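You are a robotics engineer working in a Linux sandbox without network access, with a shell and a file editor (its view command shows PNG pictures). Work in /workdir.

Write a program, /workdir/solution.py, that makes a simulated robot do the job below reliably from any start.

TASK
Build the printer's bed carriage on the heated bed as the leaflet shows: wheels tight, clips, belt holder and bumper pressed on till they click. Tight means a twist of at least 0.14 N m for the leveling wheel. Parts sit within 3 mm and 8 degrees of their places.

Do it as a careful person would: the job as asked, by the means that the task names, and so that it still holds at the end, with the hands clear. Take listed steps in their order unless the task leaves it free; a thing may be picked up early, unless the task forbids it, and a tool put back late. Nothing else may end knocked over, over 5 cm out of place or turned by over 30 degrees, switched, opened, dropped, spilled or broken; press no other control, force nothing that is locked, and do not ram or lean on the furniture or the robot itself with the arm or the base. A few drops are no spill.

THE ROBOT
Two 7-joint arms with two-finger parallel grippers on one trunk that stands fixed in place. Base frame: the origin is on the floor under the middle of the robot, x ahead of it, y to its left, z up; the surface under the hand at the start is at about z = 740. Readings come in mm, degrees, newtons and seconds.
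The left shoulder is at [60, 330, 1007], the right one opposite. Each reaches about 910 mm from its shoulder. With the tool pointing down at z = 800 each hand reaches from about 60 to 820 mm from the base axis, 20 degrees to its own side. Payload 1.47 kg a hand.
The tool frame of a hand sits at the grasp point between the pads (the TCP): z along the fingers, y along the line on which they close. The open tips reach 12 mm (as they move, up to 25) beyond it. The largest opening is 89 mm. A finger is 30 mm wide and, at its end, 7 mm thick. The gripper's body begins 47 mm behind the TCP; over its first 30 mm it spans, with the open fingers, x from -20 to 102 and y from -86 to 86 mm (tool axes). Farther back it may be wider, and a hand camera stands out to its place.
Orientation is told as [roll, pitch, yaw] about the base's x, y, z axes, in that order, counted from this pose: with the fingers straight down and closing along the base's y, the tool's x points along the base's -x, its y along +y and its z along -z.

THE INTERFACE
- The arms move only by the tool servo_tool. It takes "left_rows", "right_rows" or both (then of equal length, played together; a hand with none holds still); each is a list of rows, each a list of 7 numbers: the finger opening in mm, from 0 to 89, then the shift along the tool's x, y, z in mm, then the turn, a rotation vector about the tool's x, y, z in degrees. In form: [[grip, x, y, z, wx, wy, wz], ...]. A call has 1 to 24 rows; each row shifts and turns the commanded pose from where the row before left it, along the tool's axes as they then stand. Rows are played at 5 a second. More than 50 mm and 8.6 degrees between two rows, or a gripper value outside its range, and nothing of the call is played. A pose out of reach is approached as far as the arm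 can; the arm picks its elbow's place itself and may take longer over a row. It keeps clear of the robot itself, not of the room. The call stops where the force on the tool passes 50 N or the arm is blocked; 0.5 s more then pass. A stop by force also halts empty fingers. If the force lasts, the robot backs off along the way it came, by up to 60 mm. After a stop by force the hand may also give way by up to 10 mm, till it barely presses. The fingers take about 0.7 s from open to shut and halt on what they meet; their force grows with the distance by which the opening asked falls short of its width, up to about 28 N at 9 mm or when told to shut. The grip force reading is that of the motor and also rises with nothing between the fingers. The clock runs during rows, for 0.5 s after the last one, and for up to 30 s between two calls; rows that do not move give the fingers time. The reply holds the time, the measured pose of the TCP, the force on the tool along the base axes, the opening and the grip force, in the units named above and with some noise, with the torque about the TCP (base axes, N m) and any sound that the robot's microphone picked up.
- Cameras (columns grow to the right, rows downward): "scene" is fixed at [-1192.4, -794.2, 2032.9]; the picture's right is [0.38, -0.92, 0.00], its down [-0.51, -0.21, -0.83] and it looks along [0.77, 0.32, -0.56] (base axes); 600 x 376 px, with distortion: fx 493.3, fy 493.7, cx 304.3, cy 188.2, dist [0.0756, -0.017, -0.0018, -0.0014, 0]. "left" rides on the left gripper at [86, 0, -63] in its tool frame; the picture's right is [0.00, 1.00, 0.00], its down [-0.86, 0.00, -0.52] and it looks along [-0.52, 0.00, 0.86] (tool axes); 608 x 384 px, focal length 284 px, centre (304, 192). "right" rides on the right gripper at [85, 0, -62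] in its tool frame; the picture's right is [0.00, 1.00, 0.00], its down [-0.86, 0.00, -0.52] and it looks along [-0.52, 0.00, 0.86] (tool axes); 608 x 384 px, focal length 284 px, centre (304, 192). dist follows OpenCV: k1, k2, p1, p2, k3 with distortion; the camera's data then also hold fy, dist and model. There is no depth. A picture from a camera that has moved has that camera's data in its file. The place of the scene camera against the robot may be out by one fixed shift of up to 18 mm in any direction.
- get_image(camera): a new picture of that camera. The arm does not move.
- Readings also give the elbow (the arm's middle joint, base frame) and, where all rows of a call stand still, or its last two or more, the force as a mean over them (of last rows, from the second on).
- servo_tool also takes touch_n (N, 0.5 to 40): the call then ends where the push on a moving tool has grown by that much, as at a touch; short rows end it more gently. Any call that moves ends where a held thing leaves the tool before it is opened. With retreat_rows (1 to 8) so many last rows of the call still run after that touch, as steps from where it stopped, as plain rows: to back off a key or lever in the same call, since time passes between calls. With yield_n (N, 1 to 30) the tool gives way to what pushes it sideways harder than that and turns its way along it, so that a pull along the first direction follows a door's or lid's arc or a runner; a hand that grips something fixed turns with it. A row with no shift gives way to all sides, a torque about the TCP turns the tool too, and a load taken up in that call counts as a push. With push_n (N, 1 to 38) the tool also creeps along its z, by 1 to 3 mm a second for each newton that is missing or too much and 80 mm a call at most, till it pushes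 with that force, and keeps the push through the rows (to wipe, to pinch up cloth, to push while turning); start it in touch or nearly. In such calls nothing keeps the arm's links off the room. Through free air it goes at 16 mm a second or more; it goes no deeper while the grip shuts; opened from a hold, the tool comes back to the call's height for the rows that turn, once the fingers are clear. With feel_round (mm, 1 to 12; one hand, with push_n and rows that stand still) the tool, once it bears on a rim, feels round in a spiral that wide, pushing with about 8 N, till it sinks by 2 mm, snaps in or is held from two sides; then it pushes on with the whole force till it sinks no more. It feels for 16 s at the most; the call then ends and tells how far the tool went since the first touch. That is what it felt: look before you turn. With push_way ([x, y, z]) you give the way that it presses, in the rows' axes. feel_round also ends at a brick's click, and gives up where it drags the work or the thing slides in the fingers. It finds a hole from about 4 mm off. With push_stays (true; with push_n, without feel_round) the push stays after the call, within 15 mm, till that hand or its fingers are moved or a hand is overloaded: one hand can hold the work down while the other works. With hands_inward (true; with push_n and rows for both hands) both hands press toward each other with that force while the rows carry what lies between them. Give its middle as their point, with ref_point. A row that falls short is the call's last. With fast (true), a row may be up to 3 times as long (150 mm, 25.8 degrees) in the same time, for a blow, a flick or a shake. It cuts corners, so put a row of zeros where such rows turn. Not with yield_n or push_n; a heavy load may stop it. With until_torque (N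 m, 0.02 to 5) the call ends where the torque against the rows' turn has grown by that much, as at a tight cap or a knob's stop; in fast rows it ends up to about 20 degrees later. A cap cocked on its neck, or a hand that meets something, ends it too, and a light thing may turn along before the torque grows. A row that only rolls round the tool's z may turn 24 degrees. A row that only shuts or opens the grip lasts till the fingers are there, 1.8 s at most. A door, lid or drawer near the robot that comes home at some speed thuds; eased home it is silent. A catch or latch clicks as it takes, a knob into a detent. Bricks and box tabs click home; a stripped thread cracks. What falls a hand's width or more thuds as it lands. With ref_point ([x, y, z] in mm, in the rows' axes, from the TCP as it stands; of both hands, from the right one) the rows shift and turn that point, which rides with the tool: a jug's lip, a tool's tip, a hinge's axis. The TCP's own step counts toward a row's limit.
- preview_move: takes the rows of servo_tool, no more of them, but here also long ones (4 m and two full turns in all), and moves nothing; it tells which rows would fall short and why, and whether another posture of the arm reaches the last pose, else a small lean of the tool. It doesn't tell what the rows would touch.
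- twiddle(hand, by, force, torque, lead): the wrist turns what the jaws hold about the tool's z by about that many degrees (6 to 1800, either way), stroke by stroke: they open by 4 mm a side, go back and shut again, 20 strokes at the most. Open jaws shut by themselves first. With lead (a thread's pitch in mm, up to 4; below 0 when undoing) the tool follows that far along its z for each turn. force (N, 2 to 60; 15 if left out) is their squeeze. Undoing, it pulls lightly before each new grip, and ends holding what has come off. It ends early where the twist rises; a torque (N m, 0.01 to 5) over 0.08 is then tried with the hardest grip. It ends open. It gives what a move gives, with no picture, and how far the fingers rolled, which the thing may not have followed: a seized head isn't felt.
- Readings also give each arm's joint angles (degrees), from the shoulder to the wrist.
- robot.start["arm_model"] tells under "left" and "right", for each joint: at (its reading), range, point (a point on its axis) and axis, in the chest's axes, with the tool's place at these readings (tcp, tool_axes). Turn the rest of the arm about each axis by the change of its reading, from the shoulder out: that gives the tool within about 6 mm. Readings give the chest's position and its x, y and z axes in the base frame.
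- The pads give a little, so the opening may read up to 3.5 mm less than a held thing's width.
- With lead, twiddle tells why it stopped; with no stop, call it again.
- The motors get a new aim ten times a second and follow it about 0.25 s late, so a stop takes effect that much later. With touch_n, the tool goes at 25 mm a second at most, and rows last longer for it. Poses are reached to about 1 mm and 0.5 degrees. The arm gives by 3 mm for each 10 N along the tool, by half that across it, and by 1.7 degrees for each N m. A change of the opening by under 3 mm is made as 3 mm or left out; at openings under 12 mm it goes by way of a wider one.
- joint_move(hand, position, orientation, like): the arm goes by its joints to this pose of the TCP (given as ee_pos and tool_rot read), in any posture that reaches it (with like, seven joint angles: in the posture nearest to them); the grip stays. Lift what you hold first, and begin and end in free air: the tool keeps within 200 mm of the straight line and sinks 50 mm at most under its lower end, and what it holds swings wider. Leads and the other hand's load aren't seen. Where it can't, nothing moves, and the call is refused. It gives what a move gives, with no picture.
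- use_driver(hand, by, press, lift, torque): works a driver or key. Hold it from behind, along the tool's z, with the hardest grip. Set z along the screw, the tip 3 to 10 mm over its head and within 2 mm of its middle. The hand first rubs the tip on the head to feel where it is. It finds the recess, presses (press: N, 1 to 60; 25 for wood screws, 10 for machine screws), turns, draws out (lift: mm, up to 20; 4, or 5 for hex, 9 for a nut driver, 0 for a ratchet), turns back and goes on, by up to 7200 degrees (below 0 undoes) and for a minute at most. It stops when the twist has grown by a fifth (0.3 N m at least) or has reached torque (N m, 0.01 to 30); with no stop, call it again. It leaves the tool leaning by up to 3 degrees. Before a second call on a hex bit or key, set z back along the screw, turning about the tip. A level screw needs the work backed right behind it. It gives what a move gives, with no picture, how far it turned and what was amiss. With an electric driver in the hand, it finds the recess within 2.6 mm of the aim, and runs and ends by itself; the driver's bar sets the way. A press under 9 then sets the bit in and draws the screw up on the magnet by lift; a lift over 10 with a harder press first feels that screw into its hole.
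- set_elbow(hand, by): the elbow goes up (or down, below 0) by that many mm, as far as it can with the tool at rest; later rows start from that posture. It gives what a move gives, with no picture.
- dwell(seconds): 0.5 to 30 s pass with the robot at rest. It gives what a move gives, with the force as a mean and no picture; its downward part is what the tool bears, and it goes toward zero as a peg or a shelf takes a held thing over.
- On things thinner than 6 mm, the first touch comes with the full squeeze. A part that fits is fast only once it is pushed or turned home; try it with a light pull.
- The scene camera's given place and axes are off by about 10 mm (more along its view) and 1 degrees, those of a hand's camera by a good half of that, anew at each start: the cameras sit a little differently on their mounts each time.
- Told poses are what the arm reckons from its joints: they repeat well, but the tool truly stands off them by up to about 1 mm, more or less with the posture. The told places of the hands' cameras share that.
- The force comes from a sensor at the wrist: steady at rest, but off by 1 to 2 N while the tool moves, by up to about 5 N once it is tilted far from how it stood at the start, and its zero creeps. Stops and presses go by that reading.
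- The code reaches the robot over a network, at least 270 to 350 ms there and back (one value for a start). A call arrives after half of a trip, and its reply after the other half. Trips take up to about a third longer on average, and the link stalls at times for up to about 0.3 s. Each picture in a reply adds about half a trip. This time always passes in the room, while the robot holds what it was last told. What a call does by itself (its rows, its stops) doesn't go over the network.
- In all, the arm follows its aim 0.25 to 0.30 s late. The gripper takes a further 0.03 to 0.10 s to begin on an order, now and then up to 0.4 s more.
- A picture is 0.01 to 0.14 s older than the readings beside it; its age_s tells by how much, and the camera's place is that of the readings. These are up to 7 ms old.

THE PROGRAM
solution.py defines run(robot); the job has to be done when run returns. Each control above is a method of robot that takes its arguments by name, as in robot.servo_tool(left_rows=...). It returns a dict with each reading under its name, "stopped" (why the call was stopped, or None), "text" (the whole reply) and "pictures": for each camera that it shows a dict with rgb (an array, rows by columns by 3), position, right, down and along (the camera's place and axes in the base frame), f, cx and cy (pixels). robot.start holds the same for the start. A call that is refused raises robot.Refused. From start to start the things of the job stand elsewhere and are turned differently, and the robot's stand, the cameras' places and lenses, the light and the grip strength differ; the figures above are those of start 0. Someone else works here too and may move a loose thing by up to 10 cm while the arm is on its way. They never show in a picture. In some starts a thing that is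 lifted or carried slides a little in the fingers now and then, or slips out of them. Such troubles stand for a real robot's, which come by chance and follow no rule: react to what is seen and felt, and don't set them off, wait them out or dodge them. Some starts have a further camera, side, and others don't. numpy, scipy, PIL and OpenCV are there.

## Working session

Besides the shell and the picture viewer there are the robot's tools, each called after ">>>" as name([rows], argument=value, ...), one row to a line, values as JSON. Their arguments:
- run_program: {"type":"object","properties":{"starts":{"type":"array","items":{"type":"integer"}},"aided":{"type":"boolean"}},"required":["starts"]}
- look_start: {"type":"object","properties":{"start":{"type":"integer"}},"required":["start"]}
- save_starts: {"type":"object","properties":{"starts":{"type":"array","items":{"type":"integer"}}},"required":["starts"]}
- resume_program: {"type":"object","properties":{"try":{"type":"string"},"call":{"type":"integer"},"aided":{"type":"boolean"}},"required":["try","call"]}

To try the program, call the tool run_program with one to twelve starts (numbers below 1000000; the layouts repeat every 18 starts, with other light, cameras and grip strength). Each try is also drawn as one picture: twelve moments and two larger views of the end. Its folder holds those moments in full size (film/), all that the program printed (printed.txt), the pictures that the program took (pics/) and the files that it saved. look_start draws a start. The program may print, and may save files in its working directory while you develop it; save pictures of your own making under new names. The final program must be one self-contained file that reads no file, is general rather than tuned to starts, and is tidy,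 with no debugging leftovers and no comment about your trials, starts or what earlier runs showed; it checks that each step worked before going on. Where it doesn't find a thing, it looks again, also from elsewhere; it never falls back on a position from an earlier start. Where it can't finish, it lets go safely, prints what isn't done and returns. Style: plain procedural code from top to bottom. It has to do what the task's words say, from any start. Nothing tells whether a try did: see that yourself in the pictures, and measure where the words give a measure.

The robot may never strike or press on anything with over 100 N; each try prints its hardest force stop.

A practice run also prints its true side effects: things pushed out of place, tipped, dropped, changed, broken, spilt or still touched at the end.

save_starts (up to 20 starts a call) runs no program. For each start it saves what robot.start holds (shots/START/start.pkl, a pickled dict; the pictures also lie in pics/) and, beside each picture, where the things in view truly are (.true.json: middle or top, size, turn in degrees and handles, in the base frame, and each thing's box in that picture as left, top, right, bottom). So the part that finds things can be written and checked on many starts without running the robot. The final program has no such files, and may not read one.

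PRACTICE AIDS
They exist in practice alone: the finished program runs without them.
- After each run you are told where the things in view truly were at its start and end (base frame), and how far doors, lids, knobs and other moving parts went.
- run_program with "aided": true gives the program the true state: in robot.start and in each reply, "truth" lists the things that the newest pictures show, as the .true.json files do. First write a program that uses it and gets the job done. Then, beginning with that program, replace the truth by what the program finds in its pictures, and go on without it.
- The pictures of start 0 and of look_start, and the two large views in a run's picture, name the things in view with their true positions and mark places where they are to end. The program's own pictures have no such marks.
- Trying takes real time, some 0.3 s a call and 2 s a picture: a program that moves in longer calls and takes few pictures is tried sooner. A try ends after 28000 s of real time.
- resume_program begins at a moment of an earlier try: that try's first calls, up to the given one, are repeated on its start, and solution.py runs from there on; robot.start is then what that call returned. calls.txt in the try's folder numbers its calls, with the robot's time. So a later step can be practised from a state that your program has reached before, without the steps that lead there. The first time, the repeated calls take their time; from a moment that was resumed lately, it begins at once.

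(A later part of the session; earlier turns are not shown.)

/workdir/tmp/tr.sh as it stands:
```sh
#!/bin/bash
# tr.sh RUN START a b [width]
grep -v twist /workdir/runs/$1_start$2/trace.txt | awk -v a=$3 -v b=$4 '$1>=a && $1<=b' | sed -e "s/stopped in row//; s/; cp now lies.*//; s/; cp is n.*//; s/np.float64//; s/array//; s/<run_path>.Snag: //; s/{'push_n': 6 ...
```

```bash
cd /workdir && cat src/h_parts.py src/c_shapes.py
```

```text
# ---------------------------------------------------------------- finding the small parts

COLOURS = {"cover": "orange", "tall spacer": "red", "wheel": "yellow", "clip": "green", "holder": "purple",
           "short spacer": "grey", "bearing": "grey", "bumper": "grey"}
UPRIGHT, TIPPED, ROLLED, OVERTURNED = (pose(turn=turn) for turn in ((0, 0, 0), (0, -90, 0), (90, 0, 0), (180, 0, 0)))
# The ways in which a part can rest, the usual one first, each with the turn after which it looks the same.
RESTS = {"cover": [(UPRIGHT, 360)], "plate": [(UPRIGHT, 360)],
         "tall spacer": [(UPRIGHT, 1), (TIPPED, 180)],
         "short spacer": [(UPRIGHT, 1), (TIPPED, 180)],
         "wheel": [(UPRIGHT, 1), (TIPPED, 180)],
         "bearing": [(UPRIGHT, 180), (TIPPED, 1)],
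         "clip": [(TIPPED, 360), (UPRIGHT, 180), (OVERTURNED, 180), (ROLLED, 360)],
         "bumper": [(UPRIGHT, 1), (TIPPED, 360), (OVERTURNED, 1)],
         "holder": [(UPRIGHT, 180), (TIPPED, 360), (ROLLED, 360), (OVERTURNED, 180)]}
LETTERING = [patch(-101, -80, -40, 40), patch(90, 101, -70, 31), patch(90, 108, 43, 63)]
HOLES = {"short spacer": [(15 * UP, UP), (0 * UP, -UP)], "bumper": [(0 * UP, -UP)],
         "bearing": [(7.5 * UP + 12 * heading(end), heading(end)) for end in (0, 180)]}


def resting(kind, rest, spot, yaw):
    """The pose of a part that rests with its middle over a spot."""
    points = carry(rest, SHAPES[kind]["points"])
    foot = (points.min(0) + points.max(0)) / 2
    return level(*spot, yaw) @ shifted(rest, (-foot[0], -foot[1], -points[:, 2].min()))


def part_colours(picture):
    """How well each pixel has each of the parts' colours."""
    colours = log_colours(picture) - cell["wood"][picture["hand"]] + (0.15, 0.33, 0)
    warm, red = colours[..., :2] @ heading(65)[:2], colours[..., :2] @ heading(-25)[:2]
    hue = np.degrees(np.arctan2(-red, warm))
    lit = ramp(picture["smooth"].max(2), 14, 24)
    wooden = ((np.abs(red) < 0.07) & (warm > 0.12) & (warm < 0.7)) * lit
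    around = (cv2.blur(warm * wooden, (81, 81)) + 0.003) / (cv2.blur(wooden, (81, 81)) + 0.01)
    light = colours[..., 2] - cv2.blur(colours[..., 2] * wooden, (41, 41)) / (cv2.blur(wooden, (41, 41)) + 0.01)
    grey = lit * ramp(warm / around, 0.85, 0.5) * ramp(np.abs(red), 0.2, 0.12)
    dark = ramp(light, -0.9, -1.3) * grown(cv2.erode(grey, np.ones((4, 4))), 9)
    return {"red": lit * ramp(red, 0.15, 0.35) * ramp(hue, -29, -35) * ramp(hue, -80, -65),
            "orange": lit * ramp(red, 0.03, 0.12) * ramp(hue, -38, -32) * ramp(hue, -4, -9),
            "yellow": lit * ramp(red, -0.08, -0.18) * ramp(hue, 32, 24) * ramp(warm, 0.35, 0.55),
            "green": lit * ramp(red, -0.1, -0.28) * ramp(hue, 27, 36) * ramp(hue, 100, 85),
            "purple": lit * ramp(red, 0.12, 0.3) * ramp(hue, -85, -100) * ramp(hue, -160, -145),
            "grey": ramp(warm, -0.45, -0.25) * np.maximum(grey, dark),
            "wood": wooden * ramp(warm / around, 0.5, 0.7)}


def silhouette(picture, shape, place):
    return paint(np.zeros(picture["rgb"].shape[:2], np.float32), outlines_in(picture, shape["bodies"], place), 1)


def grown(mask, by):
    return cv2.dilate(mask, np.ones((2 * by + 1, 2 * by + 1)))


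def best_overlay(picture, mask, kind, rest, yaws, spot):
    """The pose near a spot in which the part's outline covers the mask best, and how well."""
    best = (-1.0, None)
    centre = project(picture, spot + 8 * UP)
    half = int(30 * picture["f"] / max(carry(inverse(picture["camera"]), spot)[2], 60)) + 6
    window = cv2.getRectSubPix(mask, (3 * half, 3 * half), tuple(centre))
    for yaw in yaws:
        outlines = outlines_in(picture, SHAPES[kind]["bodies"], resting(kind, rest, spot, yaw))
        drawn = paint(np.zeros((2 * half, 2 * half), np.float32), [each - centre + half - 0.5 for each in outlines], 1)
        covered, near = (cv2.matchTemplate(window, each, cv2.TM_CCORR) for each in (drawn, grown(drawn, half // 5)))
        scores = covered / np.sqrt(drawn.sum() * (near + 1))
        if scores.max() > best[0]:
            shift = np.array(np.unravel_index(scores.argmax(), scores.shape))[::-1] - half / 2
            found = onto_height(picture, centre + shift, spot[2] + 8) - 8 * UP
            best = (float(scores.max()), resting(kind, rest, found, yaw))
    return best


def hole_contrast(picture, kind, place):
    """Above 0 if the part's holes that face the camera look dark, below 0 if they do not."""
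    eye = carry(inverse(place), picture["camera"][:3, 3])
    light = log_colours(picture)[..., 2]
    for centre, normal in HOLES.get(kind, []):
        facing = np.dot(eye - centre, normal) / length(eye - centre)
        if facing > 0.3:
            hole = cv2.getRectSubPix(light, (3, 3), tuple(project(picture, carry(place, centre)))).min()
            face = np.percentile(light[silhouette(picture, SHAPES[kind], place) > 0], 70)
            return 2 * ramp(face - hole, 0.2, 0.7) - 1
    return 0.0


def identify(picture, mask, kinds, spot):
    """The score, kind and pose of the part that a patch of colour shows."""
    guesses = [(0.0, None, None)]
    for kind in kinds:
        for k, (rest, period) in enumerate(RESTS[kind]):
            for first in range(0, period, 60):
                cover, place = best_overlay(picture, mask, kind, rest, range(0, period, 15)[first // 15:][:4], spot)
                if cover > 0.6:
                    place, share = fit([picture], SHAPES[kind], place, (1.5, 1.5, 0.1, 0, 0, 5 * (period > 1)))
                    score = cover + 0.5 * share + 0.1 * hole_contrast(picture, kind, place) - 0.12 * (k > 0)
                    guesses.append((score, kind, place))
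    return max(guesses, key=lambda guess: guess[0])


def loose_parts():
    return [thing for thing in things_that_are("loose") if thing["kind"] in COLOURS]


def table_pixels(picture):
    """A mask of the pixels in which a loose part can show."""
    free = open_pixels(picture)
    free[:3] = free[-3:] = free[:, :3] = free[:, -3:] = 0
    for thing in cell["things"]:
        if thing["kind"] != "rack" and not (thing["state"] == "loose" and thing["kind"] in COLOURS):
            free *= 1 - grown(silhouette(picture, thing["shape"], thing["place"]), 2)
    return free


def share_of(mask, drawn):
    return float((mask * drawn).sum() / max(drawn.sum(), 1))


def patches_of(picture, mask):
    """The spots on the table where the mask has a patch of about a part's size."""
    solid = cv2.morphologyEx((mask > 0.5).astype(np.uint8), cv2.MORPH_OPEN, np.ones((3, 3)))
    _, _, boxes, centres = cv2.connectedComponentsWithStats(cv2.morphologyEx(solid, cv2.MORPH_CLOSE, np.ones((5, 5))))
    for (left, top, wide, high, size), centre in zip(boxes[1:], centres[1:]):
        spot = onto_height(picture, centre, TABLE + 8) - 8 * UP
        sight = spot - picture["camera"][:3, 3]
        area = size * (sight @ picture["camera"][:3, 2] / picture["f"]) ** 2
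        whole = min(left, top, mask.shape[1] - left - wide, mask.shape[0] - top - high) > 4
        if whole and 70 < area < 4000 and -sight[2] > 0.5 * length(sight):
            yield spot


def note_sighting(kind, place, quality):
    """Keep a sighting, unless something was seen better in the same place."""
    new = new_thing(kind, place, "loose", quality=quality)
    rivals = [thing for thing in loose_parts() if length((middle_of(thing) - middle_of(new))[:2]) < 15]
    for thing in sorted(rivals, key=lambda thing: thing["quality"])[:-1]:
        forget(thing)


def note_parts(picture):
    """Bring the list of loose parts up to date with a picture."""
    colours, free = part_colours(picture), table_pixels(picture)
    for thing in loose_parts():
        drawn = silhouette(picture, thing["shape"], thing["place"])
        if share_of(free, grown(drawn, 4)) > 0.99 and share_of(colours["wood"], drawn) > 0.75:
            forget(thing)
    for colour in sorted(set(COLOURS.values())):
        mask = colours[colour].astype(np.float32) * free
        for spot in patches_of(picture, mask):
            score, kind, place = identify(picture, mask, [kind for kind in COLOURS if COLOURS[kind] == colour], spot)
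            if kind:
                drawn = silhouette(picture, SHAPES[kind], place)
                ring = (grown(drawn, 9) - grown(drawn, 3)) * free
                score -= 0.5 * (1 - share_of(colours["wood"], ring)) + 1.5 * (1 - share_of(free, grown(drawn, 1)))
                if score > 0.93:
                    note_sighting(kind, place, score - length(spot - picture["camera"][:3, 3]) / 1500)


def clues(picture, kind):
    """Maps of the edges in eight directions that no known thing explains, and last one of the part's colour."""
    fresh = open_pixels(picture)
    colour = part_colours(picture)[COLOURS[kind]] * fresh
    paint(fresh, outlines_in(picture, LETTERING, only("bed")["place"]), 0)
    for thing in cell["things"]:
        if thing["kind"] in COLOURS:
            bare = 1 - grown(silhouette(picture, thing["shape"], thing["place"]), 2)
            fresh, colour = fresh * bare, colour * bare
        elif thing["kind"] != "leaflet":
            for pixel in project(picture, carry(thing["place"], visible_edges(picture, thing["shape"], thing["place"])[0])):
                cv2.circle(fresh, pixel.round().astype(int).tolist(), 2, 0, -1)
    if COLOURS[kind] == "green":
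        paint(colour, outlines_in(picture, JIG_BLOCKS, only("bed")["place"]), 0)
    across, down = (cv2.Sobel(np.log(picture["smooth"] + 25), -1, *way) for way in ((1, 0), (0, 1)))
    slopes = np.array([np.linalg.norm(way[0] * across + way[1] * down, axis=2) for way in map(heading, np.arange(8) * 22.5)])
    edges = fresh * (slopes > 0.9 * slopes.max(0)) * slopes ** 2 / (slopes ** 2 + 0.6 ** 2)
    edges = [cv2.GaussianBlur(each.astype(np.float32), (0, 0), 1.0) for each in edges]
    colour = colour.astype(np.float32) * (0.15 if COLOURS[kind] == "grey" else 0.5)
    return np.array([each - cv2.blur(each, (25, 25)) for each in edges] + [colour - cv2.blur(colour, (81, 81))])


def evidence(picture, maps, shape, place, shifts):
    """How well the clues bear out a pose, after each of the shifts."""
    points, normals = visible_edges(dict(picture, blockers=[]), shape, place)
    if len(points) < 12:
        return np.zeros(len(shifts))
    thin = slice(None, None, 1 + len(points) // 60)
    ways = np.round(np.arctan2(normals[thin, 1], normals[thin, 0]) * 8 / np.pi).astype(int) % 8
    points = np.vstack([points[thin], 0.8 * points[thin] + 0.2 * shape["points"].mean(0)])
    middle = carry(place, shape["points"].mean(0))
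    moves = project(picture, middle + shifts) - project(picture, middle)
    pixels = (project(picture, carry(place, points)) + moves[:, None] + 0.5).astype(int)
    pixels = pixels.clip(0, np.array(maps.shape[:0:-1]) - 1)
    return 2 * maps[np.r_[ways, 0 * ways + 8], pixels[..., 1], pixels[..., 0]].mean(1)


def find_stray(kind, pictures):
    """The score and pose of a part that lies anyhow on or next to the bed."""
    shape, maps = SHAPES[kind], [clues(picture, kind) for picture in pictures]
    tile = np.array(list(itertools.product(np.arange(-24, 25, 1.5), np.arange(-24, 25, 1.5), [0])))
    floors = np.minimum(height_map(1), BED_TOP), height_map(8)
    guesses = []
    for x, y in itertools.product(range(-144, 145, 48), repeat=2):
        spot = only("bed")["place"][:3, 3] + (x, y, 0)
        shifts = np.unique(np.vstack([tile + np.outer(height_at(floor, spot + tile) - BED_TOP, UP) for floor in floors]), axis=0)
        for rest, period in RESTS[kind]:
            for yaw in range(0, period, 15):
                place = resting(kind, rest, spot, yaw)
                scores = np.sort([evidence(*view, shape, place, shifts) for view in zip(pictures, maps)], 0)[-3:].mean(0)
                guesses.append((scores.max(), shifted(place, shifts[scores.argmax()])))
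    fits = []
    for _, guess in sorted(guesses, key=lambda guess: -guess[0])[:12]:
        for place in (guess, fit(pictures, shape, guess, (2, 2, 3, 8, 8, 6))[0]):
            scores = [evidence(*view, shape, place, np.zeros((1, 3))) for view in zip(pictures, maps)]
            fits.append((np.sort(scores, 0)[-3:].mean(), place))
    return max(fits, key=lambda each: each[0])
SIDES = (-1, 1)
CORNERS = [(85, 85), (85, -85), (-85, -85), (-85, 85)]
SEATS = [(34.3, 42), (0, -42), (-34.3, 42)]
BED_TOP = 749.0
SCREW_HEIGHT = 28.0
REST_HEIGHT = 24.0
ON_ITS_SIDE = pose((0, 0, 7.5), (0, 90, 0))


def both_sides(xs, ys, zs):
    return [box(xs, side * np.array(ys), zs) for side in SIDES]


def spacer_model(height):
    return model([lathe(0, 0, [(0, 8), (height, 8)])],
                 [line_mark(circle(0, 0, height, 2.4, 12)), line_mark(circle(0, 0, 0, 2.4, 12), -UP)])


def seat_bodies(x, y):
    bodies = [box((x - 15.7, x + 15.7), (y - 11.3, y + 11.3), (4, 9.5))]
    for along, across in itertools.product(SIDES, SIDES):
        bodies.append(box((x + along * 8.6, x + along * 15.7), (y + across * 11, y + across * 15), (4, 9.5)))
    return bodies


JIG_BLOCKS = [each for side in SIDES for xs, ys in itertools.permutations([(110.7, 124), (57.8, 102)])
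              for each in both_sides(side * np.array(xs), ys, (-4, 2))]
SHAPES = {
    "cover": model([box((-9, 9), (-20, 8.5), (0, 3)), box((1, 21), (-45, -20), (0, 16))],
                   [line_mark(circle(0, 0, 3, 2.5, 12))], 1.5),
    "short spacer": spacer_model(15),
    "tall spacer": spacer_model(18),
    "wheel": model([lathe(0, 0, [(0, 18.8), (14, 18.8)], sides=40)],
                   [line_mark(circle(0, 0, 14, 2.0, 12))], 1.5),
    "bearing": model([lathe(0, 0, [(-12, 7.5), (12, 7.5)], ON_ITS_SIDE)],
                     [line_mark(carry(ON_ITS_SIDE, circle(0, 0, 12 * end, 5.8, 16)), end * heading(0))
                      for end in SIDES]),
    "clip": model([box((-8, 8), (-15, 15), (18.5, 22))] + both_sides((-8, 8), (12, 15), (0, 18.5))),
    "bumper": model([lathe(0, 0, [(0, 8), (16, 8), (18, 6)])]),
    "holder": model([box((-9, 9), (-15, 15), (0, 10))] + both_sides((-9, 9), (1.3, 11), (10, 20))),
    "plate": model(
        [box(side * np.array([74, 96]), (-97, 97), (0, 4)) for side in SIDES]
        + both_sides((-74, 74), (27, 57), (0, 4)) + [box((-12.5, 12.5), (-27, 27), (0, 4))]
        + [each for seat in SEATS for each in seat_bodies(*seat)]
        + [lathe(0, 8 * side, [(4, 2), (9, 2)], sides=12) for side in SIDES]
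        + [lathe(-85, 0, [(4, 2.5), (11.5, 2.5)], sides=12)],
        [line_mark(circle(x, y, 4, 2.75, 12)) for x, y in CORNERS], 2.0),
    "bed": model(
        [box((-124, 124), (-124, 124), (-9, -4)), box((-109.7, 109.7), (-109.7, 109.7), (-4, 0)),
         box((90.2, 102), (44.2, 61.8), (0, 7))] + JIG_BLOCKS
        + [lathe(x, y, [(0, 2), (SCREW_HEIGHT - 0.3, 2)], sides=12) for x, y in CORNERS], (), 3.0),
    "rest": model([box(side * np.array([45, 66]), (-77, 77), (0, REST_HEIGHT)) for side in SIDES], (), 10.0),
    "rack": model([box((-22, 22), (-87, 87), (0, 8))], (), 10.0),
    "leaflet": model([box((0.65 * z - 15, 205), (-220, 220), (z - 15, z)) for z in range(15, 285, 15)], (), 200.0),
}
```

```bash
cd /workdir && cat src/f_look.py src/g_find.py src/d_fit.py
```

```text
# ---------------------------------------------------------------- taking pictures

def take_picture(hand):
    shot = cell["robot"].get_image(camera=hand)["pictures"][hand]
    rgb = np.asarray(shot["rgb"])
    opening = reading(hand, "width")
    fingers = both_sides((-15, 15), (opening / 2, opening / 2 + 14), (-60, tip_reach(opening)))
    return {"rgb": rgb, "smooth": cv2.GaussianBlur(rgb.astype(np.float32), (0, 0), 0.6), "f": shot["f"],
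            "centre": np.array([shot["cx"], shot["cy"]]) - 0.5, "hand": hand, "tool": tool(hand),
            "camera": tool(hand) @ cell["mount"][hand], "blockers": [(fingers, tool(hand))]}


def told_mount(hand):
    shot = cell["robot"].start["pictures"][hand]
    camera = pose(shot["position"])
    camera[:3, :3] = Rotation.from_matrix(np.array([shot["right"], shot["down"], shot["along"]]).T).as_matrix()
    return inverse(tool(hand)) @ camera


def viewpoint(hand, target, distance, side, lean):
    """The tool's pose from which its camera looks straight at the target."""
    turned = hand_pose((0, 0, 0), side, lean)
    return shifted(turned, np.asarray(target) - carry(turned @ cell["mount"][hand], (0, 0, distance)))


def nearer_hand(position):
    return "left" if position[1] > 0 else "right"


def look_at(hand, target, distance, twist=0, lean=40):
    """A picture of the target from the free place that is nearest to the one asked for."""
    options = np.array(list(itertools.product(range(-135, 136, 15), range(-10, 61, 10))))
    poses = np.array([viewpoint(hand, target, distance, outward(hand, target) + option[0], option[1])
                      for option in options])
    costs = strain(hand, poses, [WIDE_OPEN], clearance_maps()) + np.abs(options - (twist, lean)) @ (0.05, 0.1)
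    if np.isinf(costs.min()):
        raise Snag("no place to look from")
    travel(hand, poses[costs.argmin()], WIDE_OPEN)
    return take_picture(hand)


def mount_misses(change, mount, bed, sightings):
    """How far the bed's marks fall from where they were seen, with mount and bed changed."""
    mount = mount @ pose(change[:3], change[3:6])
    bed = bed @ level(*change[6:8], 0, change[8])
    misses = [(project(dict(picture, camera=picture["tool"] @ mount), carry(bed, marks)) - pixels).ravel()
              for picture, marks, pixels in sightings]
    return np.concatenate(misses + [change[:3] / 10, change[3:6]])


def calibrate(pictures, mount, bed):
    """The camera's true mount and the bed's pose, from several pictures of the bed."""
    marks = np.array(list(itertools.product((-100, 0, 100), (-100, 0, 100), [0])), float)
    for spread in ((8, 8, 8, 0.5, 0.5, 1), (2, 2, 2, 0.3, 0.3, 0.4), (1, 1, 1, 0.2, 0.2, 0.2)):
        sightings = []
        for picture in pictures:
            picture["camera"] = picture["tool"] @ mount
            place, share = fit([picture], SHAPES["bed"], bed, spread)
            pixels = project(picture, carry(place, marks))
            inside = (np.abs(pixels - picture["centre"]) < picture["centre"] + 30).all(1)
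            if share > 0.4:
                sightings.append((picture, marks[inside], pixels[inside]))
        solved = least_squares(mount_misses, np.zeros(9), loss="soft_l1", f_scale=0.5, args=(mount, bed, sightings))
        mount, bed = mount @ pose(solved.x[:3], solved.x[3:6]), bed @ level(*solved.x[6:8], 0, solved.x[8])
    return mount, bed


# ---------------------------------------------------------------- finding the large things

VIEW_STEP = 2.5
VIEW_GRID = np.stack(np.meshgrid(np.arange(150, 1150, VIEW_STEP), np.arange(-800, 800, VIEW_STEP), [0.0],
                                 indexing="ij"), -1)[:, :, 0]


def ramp(values, start, end):
    return np.clip((values - start) / (end - start), 0, 1)


def log_colours(picture):
    """Red over green, green over blue, and green, all as logarithms."""
    red, green, blue = np.log(picture["smooth"] + 6).transpose(2, 0, 1)
    return np.stack([red - green, green - blue, green], -1)


def wood_colour(picture):
    colours = log_colours(picture).reshape(-1, 3)
    return np.median(colours[(colours > (0.03, 0.2, 4.2)).all(1)], 0)


def large_colour(picture, name):
    """How well each pixel has the colour of a large thing, judged against the table's wood."""
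    red, yellow, light = (log_colours(picture) - wood_colour(picture)).transpose(2, 0, 1)
    return {"green": ramp(red, -0.3, -0.45) * ramp(yellow, -0.2, -0.05) * ramp(light, -1.8, -1.4),
            "blue": ramp(red, -0.3, -0.45) * ramp(yellow, -0.5, -0.7) * ramp(light, -2.2, -1.8),
            "white": ramp(yellow, -0.15, -0.22) * ramp(light, -0.25, 0),
            "beech": ramp(red - 0.55 * yellow, 0.02, 0.06) * ramp(red, 0.3, 0.2) * ramp(light, -1, -0.7)}[name]


def paint(mask, outlines, value):
    for outline in outlines:
        cv2.fillConvexPoly(mask, cv2.convexHull(np.round(8 * outline.clip(-4000, 4000)).astype(np.int32)),
                           value, shift=3)
    return mask


def outlines_in(picture, bodies, place):
    return [project(picture, carry(place, each["points"])) for each in bodies]


def open_pixels(picture):
    """A mask of the pixels that the fingers leave free."""
    return paint(np.ones(picture["rgb"].shape[:2], np.float32), outlines_in(picture, *picture["blockers"][0]), 0)


def top_view(pictures, colour, z):
    """How much of this colour the pictures show on the level plane at z."""
    total = count = 0
    for picture in pictures:
        pixels, free = project(picture, VIEW_GRID + z * UP).astype(np.float32), open_pixels(picture)
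        total = total + cv2.remap(large_colour(picture, colour) * free, pixels, None, cv2.INTER_LINEAR)
        count = count + cv2.remap(free, pixels, None, cv2.INTER_LINEAR)
    return total / np.maximum(count, 1)


def stencil(bodies, yaw):
    outlines = [carry(level(0, 0, 0, yaw), each["points"])[:, 1::-1] / VIEW_STEP + 105 for each in bodies]
    mask = paint(np.zeros((211, 211), np.float32), outlines, 1)
    return mask / mask.sum()


def locate(view, coloured, around, yaws, z):
    """The pose at which the coloured bodies stand out most from their surroundings, and by how much."""
    best = (-1.0, None)
    for yaw in yaws:
        scores = cv2.filter2D(view, -1, stencil(coloured, yaw) - stencil(around, yaw), borderType=cv2.BORDER_CONSTANT)
        if scores.max() > best[0]:
            best = (scores.max(), level(*VIEW_GRID.reshape(-1, 3)[scores.argmax(), :2], z, yaw))
    return best


def patch(x0, x1, y0, y1):
    return box((x0, x1), (y0, y1), (0, 1))


def find_bed(pictures):
    return locate(top_view(pictures, "green", BED_TOP + 2), JIG_BLOCKS, [patch(-100, 100, -100, 100)],
                  range(-30, 31, 3), BED_TOP)


def find_leaflet(pictures):
    around = [patch(-30, 0, -210, 210), patch(0, 30, -240, -210), patch(0, 30, 210, 240)]
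    return locate(top_view(pictures, "white", TABLE), [patch(0, 30, -210, 210)], around, range(-40, 41, 2), TABLE)


def find_rack(pictures, bed):
    view = top_view(pictures, "beech", TABLE + 8) * (np.linalg.norm((VIEW_GRID - bed[:3, 3])[..., :2], axis=2) < 520)
    return locate(view.astype(np.float32), [patch(-20, 20, -85, 85)], [patch(-35, 35, -100, 100)],
                  range(-90, 90, 6), TABLE)


def find_plate(pictures, z):
    seats = [patch(x - 16, x + 16, y - 12, y + 12) for x, y in SEATS]
    return locate(top_view(pictures, "blue", z + 8), seats, [patch(-90, 90, -90, 90)], range(-180, 180, 5), z)
# ---------------------------------------------------------------- fitting models to pictures

def project(picture, points):
    """Columns and rows of points that are given in the base frame."""
    local = carry(inverse(picture["camera"]), points)
    return picture["centre"] + picture["f"] * local[..., :2] / np.maximum(local[..., 2:], 1.0)


def onto_height(picture, pixels, z):
    """Where the rays through these pixels meet the level plane at z."""
    slopes = (np.asarray(pixels, float) - picture["centre"]) / picture["f"]
    rays = np.concatenate([slopes, np.ones_like(slopes[..., :1])], -1) @ picture["camera"][:3, :3].T
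    eye = picture["camera"][:3, 3]
    return eye + rays * (z - eye[2]) / np.minimum(rays[..., 2:], -0.05)


def hidden(points, eye, bodies, margin):
    """Which points lie behind, or inside, bodies that are grown by the margin."""
    result = np.zeros(len(points), bool)
    for each in bodies:
        planes = each["planes"]
        outside = points @ planes[:, :3].T + planes[:, 3] - margin
        rate = (eye - points) @ planes[:, :3].T
        crossing = -outside / np.where(np.abs(rate) < 1e-9, 1e-9, rate)
        enter = np.where(rate <= -1e-9, crossing, 0).max(1)
        leave = np.where(rate > -1e-9, crossing, 1).min(1)
        result |= enter < leave
    return result


def visible_edges(picture, shape, place):
    """Edge points of a model that the picture shows, and the edges' normals in it."""
    eye = picture["camera"][:3, 3]
    local_eye = carry(inverse(place), eye)
    sight = local_eye - shape["at"]
    one, other = (sight * shape["one"]).sum(1) > 0, (sight * shape["other"]).sum(1) > 0
    chosen = np.flatnonzero((one != other) | (shape["sharp"] & one & other))
    pixels = project(picture, carry(place, shape["at"][chosen]))
    limits = np.array(picture["rgb"].shape[1::-1]) - 5
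    chosen = chosen[((pixels > 4) & (pixels < limits)).all(1)]
    chosen = chosen[~hidden(shape["at"][chosen], local_eye, shape["bodies"], -0.1)]
    for bodies, where in picture["blockers"]:
        back = inverse(where)
        chosen = chosen[~hidden(carry(back @ place, shape["at"][chosen]), carry(back, eye), bodies, 0.8)]
    points = shape["at"][chosen]
    along = (project(picture, carry(place, points + 0.1 * shape["way"][chosen]))
             - project(picture, carry(place, points)))
    along /= np.linalg.norm(along, axis=1, keepdims=True) + 1e-12
    return points, along[:, ::-1] * [1, -1]


def edge_profiles(picture, pixels, normals, reach):
    """The colour gradient along each normal, every half pixel out to the reach."""
    steps = np.arange(-2 * reach - 1, 2 * reach + 2) / 2
    total = 0
    for aside in (-1, 0, 1):
        start = pixels + aside * normals[:, ::-1] * [1, -1]
        grid = (start[:, None] + steps[None, :, None] * normals[:, None]).astype(np.float32)
        total = total + cv2.remap(picture["smooth"], grid, None, cv2.INTER_CUBIC,
                                  borderMode=cv2.BORDER_REPLICATE)
    return np.linalg.norm(total[:, 2:] - total[:, :-2], axis=2) / 3


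def nearest_edges(profiles, width):
    """Offset in pixels and strength of the likeliest edge in each profile."""
    offsets = (np.arange(profiles.shape[1]) - profiles.shape[1] // 2) / 2
    peaks = np.zeros_like(profiles)
    inner = profiles[:, 1:-1]
    peaks[:, 1:-1] = inner * (inner >= profiles[:, :-2]) * (inner > profiles[:, 2:])
    strength = peaks ** 2 / (peaks ** 2 + 10.0 ** 2)
    best = (strength * np.exp(-0.5 * (offsets / width) ** 2)).argmax(1).clip(1, len(offsets) - 2)
    rows = np.arange(len(profiles))
    low, middle, high = (profiles[rows, best + k] for k in (-1, 0, 1))
    fine = (0.5 * (low - high) / np.minimum(low - 2 * middle + high, -1e-6)).clip(-0.5, 0.5)
    return offsets[best] + fine / 2, strength[rows, best]


def edge_rates(picture, points, normals, place, axes):
    """Pixels along the normals for each mm of shift and each degree of turn."""
    world = carry(place, points)
    pixels = project(picture, world)
    moves = [np.broadcast_to(axis, world.shape) for axis in axes.T]
    moves += [np.radians(np.cross(axis, world - place[:3, 3])) for axis in axes.T]
    rates = [((project(picture, world + 0.01 * move) - pixels) * normals).sum(1) * 100 for move in moves]
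    return pixels, np.stack(rates, 1)


def search(picture, shape, place, spread, axes):
    """Of all poses within the spread, the one whose edges the picture bears out best."""
    points, normals = visible_edges(picture, shape, place)
    if len(points) < 12:
        return place
    thin = slice(None, None, 1 + len(points) // 500)
    points, normals = points[thin], normals[thin]
    pixels, rates = edge_rates(picture, points, normals, place, axes)
    _, sizes, ways = np.linalg.svd(rates * spread / np.sqrt(len(points)), full_matrices=False)
    pitch = 0.7
    while np.prod(2 * np.floor(2.2 * sizes / pitch) + 1) > 12000:
        pitch *= 1.15
    counts = np.floor(2.2 * sizes / pitch)
    grid = np.array(list(itertools.product(*[np.arange(-n, n + 1) * pitch / max(size, 1e-9)
                                             for n, size in zip(counts, sizes)])))
    changes = grid @ ways * spread
    moves = (changes @ rates.T).astype(np.float32)
    reach = int(min(np.abs(moves).max(), 70)) + 2
    profiles = edge_profiles(picture, pixels, normals, reach)
    profiles = cv2.dilate(profiles, np.ones((1, 2 * int(pitch) + 1)))
    profiles = profiles / (profiles + 15.0)
    columns = (2 * (moves + reach) + 0.5).astype(np.int32).clip(0, 4 * reach)
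    scores = profiles[np.arange(len(points)), columns].mean(1) - 0.004 * (grid ** 2).sum(1)
    return nudged(place, changes[scores.argmax()], axes)


def edge_terms(picture, shape, place, axes, width):
    """Offsets to the edges in the picture, their weights, and their rates of change."""
    points, normals = visible_edges(picture, shape, place)
    if len(points) < 6:
        return np.zeros(0), np.zeros(0), np.zeros((0, 6))
    pixels, rates = edge_rates(picture, points, normals, place, axes)
    offsets, strength = nearest_edges(edge_profiles(picture, pixels, normals, int(2 * width) + 2), width)
    return offsets, strength / (1 + (offsets / (0.6 * width)) ** 2) ** 2, rates


def fit(pictures, shape, guess, spread, axes=np.eye(3), start=None):
    """The pose near the guess that fits the pictures, and the share of edges found.

    The spread tells how far the guess may be off: three shifts and three turns.
    """
    spread = np.maximum(np.array(spread, float), 1e-3)
    place = search(pictures[-1], shape, guess, spread, axes) if start is None else start
    share = 0.0
    for width in (2.5, 2.0, 1.5, 1.2, 1.0, 1.0):
        terms = [edge_terms(picture, shape, place, axes, width) for picture in pictures]
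        offsets, weights, rates = (np.concatenate(column) for column in zip(*terms))
        if len(offsets) < 12:
            return place, 0.0
        so_far = np.concatenate([(place[:3, 3] - guess[:3, 3]) @ axes, turn_of(place @ inverse(guess)) @ axes])
        normal = rates.T @ (rates * weights[:, None]) + np.diag(spread ** -2)
        place = nudged(place, np.linalg.solve(normal, rates.T @ (weights * offsets) - so_far / spread ** 2), axes)
        share = float((weights > 0.15).mean())
    return place, share
```

```bash
cd /workdir && cat src/a_geom.py src/b_model.py; cat tmp/ed.py tmp/lg.py
```

```text
"""Build the printer's bed carriage as the leaflet shows.

Lengths are in mm and angles in degrees. A pose is a 4 x 4 matrix. Every thing
has a model of convex bodies, which is fitted to the edges in the pictures of
the hand cameras.
"""
import functools
import itertools

import cv2
import numpy as np
from scipy.ndimage import maximum_filter1d
from scipy.optimize import least_squares
from scipy.spatial import ConvexHull
from scipy.spatial.transform import Rotation

HANDS = ("left", "right")
TABLE = 740.0
UP = np.array([0.0, 0.0, 1.0])


# ---------------------------------------------------------------- poses

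def pose(shift=(0, 0, 0), turn=(0, 0, 0)):
    matrix = np.eye(4)
    matrix[:3, :3] = Rotation.from_rotvec(np.radians(turn)).as_matrix()
    matrix[:3, 3] = shift
    return matrix


def level(x, y, z, yaw=0.0):
    return pose((x, y, z), (0, 0, yaw))


def shifted(matrix, shift):
    return pose(shift) @ matrix


def raised(matrix, height):
    return shifted(matrix, (0, 0, height))


def inverse(matrix):
    return np.linalg.inv(matrix)


def carry(matrix, points):
    return np.asarray(points, float) @ matrix[:3, :3].T + matrix[:3, 3]


def turn_of(matrix):
    return Rotation.from_matrix(matrix[:3, :3]).as_rotvec(degrees=True)


def turn_between(one, other):
    """The smallest turn that takes one direction to the other."""
    axis = np.cross(one, other)
    angle = np.degrees(np.arctan2(length(axis), np.dot(one, other)))
    return angle * (axis / length(axis) if length(axis) > 1e-9 else heading(0))


def bearing_of(vector):
    return float(np.degrees(np.arctan2(vector[1], vector[0])))


def heading(angle):
    return np.array([np.cos(np.radians(angle)), np.sin(np.radians(angle)), 0.0])


def wrap(angle, period=360.0):
    return (angle + period / 2) % period - period / 2


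def length(vector):
    return float(np.linalg.norm(vector))


def flat_gap(one, other):
    return length(one[:2, 3] - other[:2, 3])


def nudged(matrix, change, axes):
    """The pose shifted, and turned about its own origin, along the given axes."""
    result = pose(turn=axes @ change[3:]) @ matrix
    result[:3, 3] = matrix[:3, 3] + axes @ change[:3]
    return result


# ---------------------------------------------------------------- models

def body(points):
    """A convex body: corners, face planes, and edges with their two face normals."""
    points = np.asarray(points, float)
    hull = ConvexHull(points)
    normals = hull.equations[:, :3]
    edges = []
    for face, corners in enumerate(hull.simplices):
        for k, other in enumerate(hull.neighbors[face]):
            if other > face and normals[face] @ normals[other] < 0.9999:
                edges.append([*points[np.delete(corners, k)], normals[face], normals[other]])
    return {"points": points[hull.vertices], "edges": np.array(edges),
            "planes": np.unique(hull.equations.round(5), axis=0)}


def box(xs, ys, zs):
    return body(list(itertools.product(xs, ys, zs)))


def circle(x, y, z, radius, sides=24):
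    return np.array([(x, y, z) + radius * heading(360 * k / sides) for k in range(sides)])


def lathe(x, y, profile, place=np.eye(4), sides=24):
    rings = [circle(x, y, z, radius, sides) for z, radius in profile]
    return body(carry(place, np.vstack(rings)))


def line_mark(corners, normal=UP):
    """A closed line on a face, such as the rim of a hole."""
    corners = np.asarray(corners, float)
    ends = np.roll(corners, 1, axis=0)
    return np.array([[a, b, normal, normal] for a, b in zip(corners, ends)])


def model(bodies, marks=(), step=1.2):
    """Bodies and marks, with sample points along all their edges."""
    rows = []
    for a, b, one, other in np.vstack([each["edges"] for each in bodies] + list(marks)):
        span = length(b - a)
        count = max(1, round(span / step))
        sharp = one @ other < 0.8 or one @ other > 0.9999
        for k in range(count):
            rows.append([*(a + (b - a) * (k + 0.5) / count), *((b - a) / span), *one, *other, sharp])
    rows = np.array(rows)
    return {"bodies": bodies, "points": np.vstack([each["points"] for each in bodies]),
            "at": rows[:, :3], "way": rows[:, 3:6], "one": rows[:, 6:9], "other": rows[:, 9:12],
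            "sharp": rows[:, 12] > 0}


def sub(f,a,b,n=1):
    p='/workdir/src/'+f if not f.startswith('/') else f;s=open(p).read()
    assert s.count(a)>=1,('missing',f,a[:70])
    assert n==0 or s.count(a)==n,('count',s.count(a),a[:70])
    open(p,'w').write(s.replace(a,b))
def redo(f,name,new):
    import re
    p='/workdir/src/'+f;s=open(p).read();m=re.search(r'^def %s\(.*?(?=^\S|\Z)'%name,s,re.S|re.M);assert m,name
    i=s.index('\n',m.start());j=re.search(r'\n\n\n\S|\Z',s[i:]).start()+i
    t=s[:m.start()]+new.strip('\n')+(s[j:] if j<len(s) else '\n') if new else s[:m.start()].rstrip('\n')+(s[j:] if j<len(s) else '\n')
    open(p,'w').write(t)
from dev import *
def load(d):
    L=pickle.load(open('/workdir/runs/%s/log.pkl'%d,'rb'))
    for p in L: p['smooth']=cv2.GaussianBlur(p['rgb'].astype(np.float32),(0,0),0.6)
    return L
def upright(im): return im[::-1,::-1]
if __name__=='__main__':
    L=load(sys.argv[1]);a,b=int(sys.argv[2]),int(sys.argv[3]);ims=[];lab=[]
    for p in L:
        if a<=p['call']<=b:
            H=p['held']
            if H and len(sys.argv)>4:
                q=dict(p,blockers=p['blockers'][:1]);ims.append(upright(overlay(q,SHAPES[H['kind']],p['tool']@H['grasp'],300,25)).copy());lab.append(str(p['call']))
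            elif len(sys.argv)<=4: ims.append(p['rgb'][:,:,::-1].copy());lab.append(str(p['call']))
    mont(ims,'a.png',5 if len(sys.argv)>4 else 3,1.0,lab)
```

```bash
cd /workdir
for s in 4 5 8 15 16; do echo "--- $s"; tmp/tr.sh 030 $s 0 9999 170 | grep -E "DROP|stray|GAVE|RECOVER|left the tool|== " | grep -v "does not click" | grep -v "RECOVER dropped" | awk '{k=$3" "$4" "$5" "$6" "$7; if(k!=p) print; p=k}' | grep -A3 -E "DROP|left the tool" | grep -v "^--" | cut -c1-150; done | head -150
```

```text
--- 4
 65 171 DROP cover [66.7 70.8 70.5]
 81 197 stray cover 0.87 [53.5 64.2 7.5] 0 TRUE l cover [-0.7 -0.7 0.5] y-69.0 t0
 121 294 == tall spacer [ 85. -85.]
 123 308 RECOVER the tall spacer is not where it was
 220 500 DROP tall spacer [-74.1 8.7 61.7]
 241 538 stray tall spacer 0.88 [-72.1 10.9 9.6] 0 TRUE spacer [ 0.2 0.3 -0.5] y-58.0 t0
 280 618 == short spacer [85. 85.]
 294 646 DROP short spacer [ 21.4 -96.1 55.6]
 315 685 stray short spacer 0.67 [ 21. -98.4 7.7] 0 TRUE spacer [ 0.3 0.3 -0.6] y22.0 t0
 354 767 == plate [0. 0.]
 374 799 == wheel [85. 85.]
 385 825 > l [ 484.7 -163.5 808.8] F [-0.5 -0.6 -0.1] w 0.0 {} 5 the held thing left the tool
 385 825 RECOVER the left hand was stopped on its way
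 463 978 DROP wheel [ 81.5 -106.8 69.6]
 531 1113 == wheel [ 85. -85.]
 547 1142 == wheel [-85. -85.]
 571 1185 == wheel [-85. 85.]
 684 1384 DROP bearing [-31. 21.7 84.5]
 705 1421 stray bearing 0.29 [ -72.5 -169. 5. ] 0 TRUE spacer [-13.2 83.8 4.1] y86.0 t0
 707 1439 RECOVER the bearing is not where it was
 731 1486 stray bearing 0.35 [ -72.3 -169.9 3.5] 0 TRUE spacer [-13.5 84.8 5.6] y86.0 t0
1161 2392 DROP clip [32. 40.9 81.9]
1237 2546 == clip [-34.3 42. ]
1487 3040 GAVE UP the clip could not be fitted
1487 3040 == bumper [-85. 0.]
1500 3061 DROP bumper [-93.8 57.3 84.6]
1516 3085 stray bumper 0.26 [-102. 57. 7.9] 1 TRUE spacer [17.2 27.8 1.2] y-50.0 t0
1516 3085 RECOVER no hand can take the bumper
1530 3139 GAVE UP the bumper could not be fitted
1539 3158 DROP holder [-2.5 19. 88.3]
1555 3183 stray holder 0.54 [-3.3 23.9 35.4] 2 TRUE e plate [ 4.6 -24. -11.4] y-90.0 t0
1555 3183 RECOVER no hand can take the holder
1569 3250 GAVE UP the holder could not be fitted
--- 5
 68 171 DROP cover [96.1 51.8 75.1]
 84 196 stray cover 0.70 [91.1 68. 8.6] 0 TRUE l cover [-0.2 -0.4 -0.6] y-90.0 t0
 133 324 == tall spacer [ 85. -85.]
 141 342 DROP tall spacer [ 86.8 -84.4 68.5]
 162 379 stray tall spacer 0.91 [ 84.2 -85.3 9.7] 0 TRUE spacer [-0.4 -0.2 -0.7] y-158.0 t0
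 203 462 == tall spacer [-85. -85.]
 216 488 DROP tall spacer [ -96.3 -101.3 74.7]
 237 524 stray tall spacer 0.82 [ -95.5 -100.9 9. ] 0 TRUE spacer [-0.1 0. 0. ] y-123.0 t0
 277 614 == tall spacer [-85. 85.]
 302 663 == short spacer [85. 85.]
 311 684 DROP short spacer [100.5 33.7 60.9]
 332 722 stray short spacer 0.45 [97.2 27.7 8.3] 0 TRUE spacer [ 0.4 -0.6 -1.2] y-80.0 t0
 346 760 > l [545.1 -85.1 779.3] F [ 0.5 -0.9 0.4] w 0.0 T5 7 the held thing left the tool
 352 768 RECOVER the short spacer is not where it was
 376 814 RECOVER no hand can take the short spacer
 388 843 GAVE UP the short spacer could not be fitted
--- 8
 66 169 DROP cover [-51. -43.6 73.7]
 82 193 stray cover 0.89 [-42.3 -23. 9.2] 0 TRUE l cover [ 0.3 -0.6 -1.2] y-160.0 t0
 125 297 == tall spacer [ 85. -85.]
 191 421 == tall spacer [-85. -85.]
 221 476 DROP tall spacer [-89.7 6.9 62.9]
 237 500 stray tall spacer 0.77 [-75. 0.1 9.6] 1 TRUE spacer [ 1.6 -0.2 -1.6] y-124.0 t90
 280 589 == short spacer [85. 85.]
 294 618 DROP short spacer [74.3 29.9 63.8]
 310 642 stray short spacer 0.66 [71.2 25.3 9.4] 0 TRUE spacer [ 0.7 0.4 -2.4] y159.0 t0
 352 735 == plate [0. 0.]
 373 769 == wheel [85. 85.]
 405 829 DROP wheel [83.9 83.5 76.5]
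 431 877 stray wheel 0.28 [105. 85.5 18.8] 1 TRUE spacer [-19.1 -1. -8.8] y130.0 t0
 431 877 RECOVER no hand can take the wheel
 445 923 GAVE UP the wheel could not be fitted
 637 1296 DROP clip [16.2 31.2 87.3]
 653 1319 stray clip 0.63 [-31.9 -15.3 15.9] 3 TRUE ng clip [ 3.8 -1.1 -0.8] y45.0 t90
 653 1319 RECOVER no hand can take the clip
 667 1384 GAVE UP the clip could not be fitted
 714 1485 DROP bumper [-88.5 35.3 77.6]
 735 1522 stray bumper 0.20 [ 61.9 114.6 11.4] 1 TRUE spacer [ 24. -30. -1.4] y130.0 t0
 812 1704 RECOVER no bumper is to be seen
 814 1708 RECOVER still not seen
 855 1777 DROP holder [-13.3 42.5 88.6]
 874 1810 stray holder 0.63 [ 6.9 45.3 32.7] 1 TRUE bearing [28. -3.7 -0.7] y90.0 t4
 874 1810 RECOVER no hand can take the holder
 888 1874 GAVE UP the holder could not be fitted
--- 15
 85 210 DROP cover [96.8 55.2 70.9]
 106 248 stray cover 0.61 [102. 24.1 8.5] 0 TRUE l cover [ 0.3 -1.5 1.5] y-37.0 t16
 151 357 == tall spacer [ 85. -85.]
 187 422 DROP tall spacer [ 73.4 -112.5 68.5]
 203 446 stray tall spacer 0.83 [ 76.9 -98.3 8.2] 1 TRUE spacer [-0.7 0.6 -0.2] y0.0 t90
 259 567 == tall spacer [-85. -85.]
 280 604 == tall spacer [-85. 85.]
 290 622 DROP tall spacer [ 7.1 -49.8 57.4]
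 311 658 stray tall spacer 1.00 [ 5.7 -51. 9.6] 0 TRUE spacer [-0.2 0. -0.6] y-150.0 t0
 343 734 == short spacer [85. 85.]
 383 814 DROP short spacer [-44. 25.7 54.3]
 404 850 stray short spacer 0.61 [-43.5 25.5 7.5] 0 TRUE spacer [-0.4 0. -0.5] y-25.0 t0
 450 946 == plate [0. 0.]
 465 972 == wheel [85. 85.]
 525 1076 DROP wheel [-84.4 -84. 63.9]
 565 1140 == wheel [-85. 85.]
 578 1166 DROP wheel [-87. 85.2 66.1]
 604 1214 stray wheel 0.43 [-84.6 84.1 34.8] 0 TRUE g wheel [-1.2 1.3 -2.7] y-93.0 t0
 645 1287 == bearing [34.3 42. ]
 673 1336 DROP bearing [ 30.5 -48.3 78.7]
 689 1361 stray bearing 0.32 [ 30.1 -52.7 30.4] 0 TRUE bearing [ 0. 0.1 -0.3] y-92.0 t35
 730 1444 == bearing [ 0. -42.]
 744 1472 DROP bearing [-13.3 -78.8 78.5]
 760 1497 stray bearing 0.25 [-13.5 -79.5 7.5] 0 TRUE bearing [-0.3 -0.1 0.6] y85.0 t1
 816 1615 == bearing [-34.3 42. ]
 835 1650 == clip [34.3 42. ]
1591 3034 DROP bumper [-77.5 79.4 80.2]
1606 3060 RECOVER the bumper is not where it was
1623 3089 stray bumper 0.25 [-4.5 46.5 8. ] 1 TRUE bearing [-31.3 -7.1 23. ] y90.0 t8
1623 3089 RECOVER no hand can take the bumper
1647 3161 DROP holder [-16.5 34.4 89.3]
1668 3198 stray holder 0.44 [-1.3 32.2 32.6] 3 TRUE bearing [33.4 9.2 -0.5] y-90.0 t22
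1668 3198 RECOVER no hand can take the holder
1682 3270 GAVE UP the holder could not be fitted
--- 16
 69 170 DROP cover [-78. 103.1 71.9]
 85 195 stray cover 0.70 [-67.5 119.9 10.7] 0 TRUE l cover [-0.1 0.2 -1.7] y-148.0 t0
 137 325 == tall spacer [ 85. -85.]
 159 370 == tall spacer [-85. -85.]
 212 473 DROP short spacer [81.1 92.3 71.1]
 233 508 stray short spacer 0.27 [123. 168. 27.] 1 TRUE spacer [-38.1 -83.2 -17. ] y172.0 t0
 233 508 RECOVER no hand can take the short spacer
 247 549 GAVE UP the short spacer could not be fitted
```

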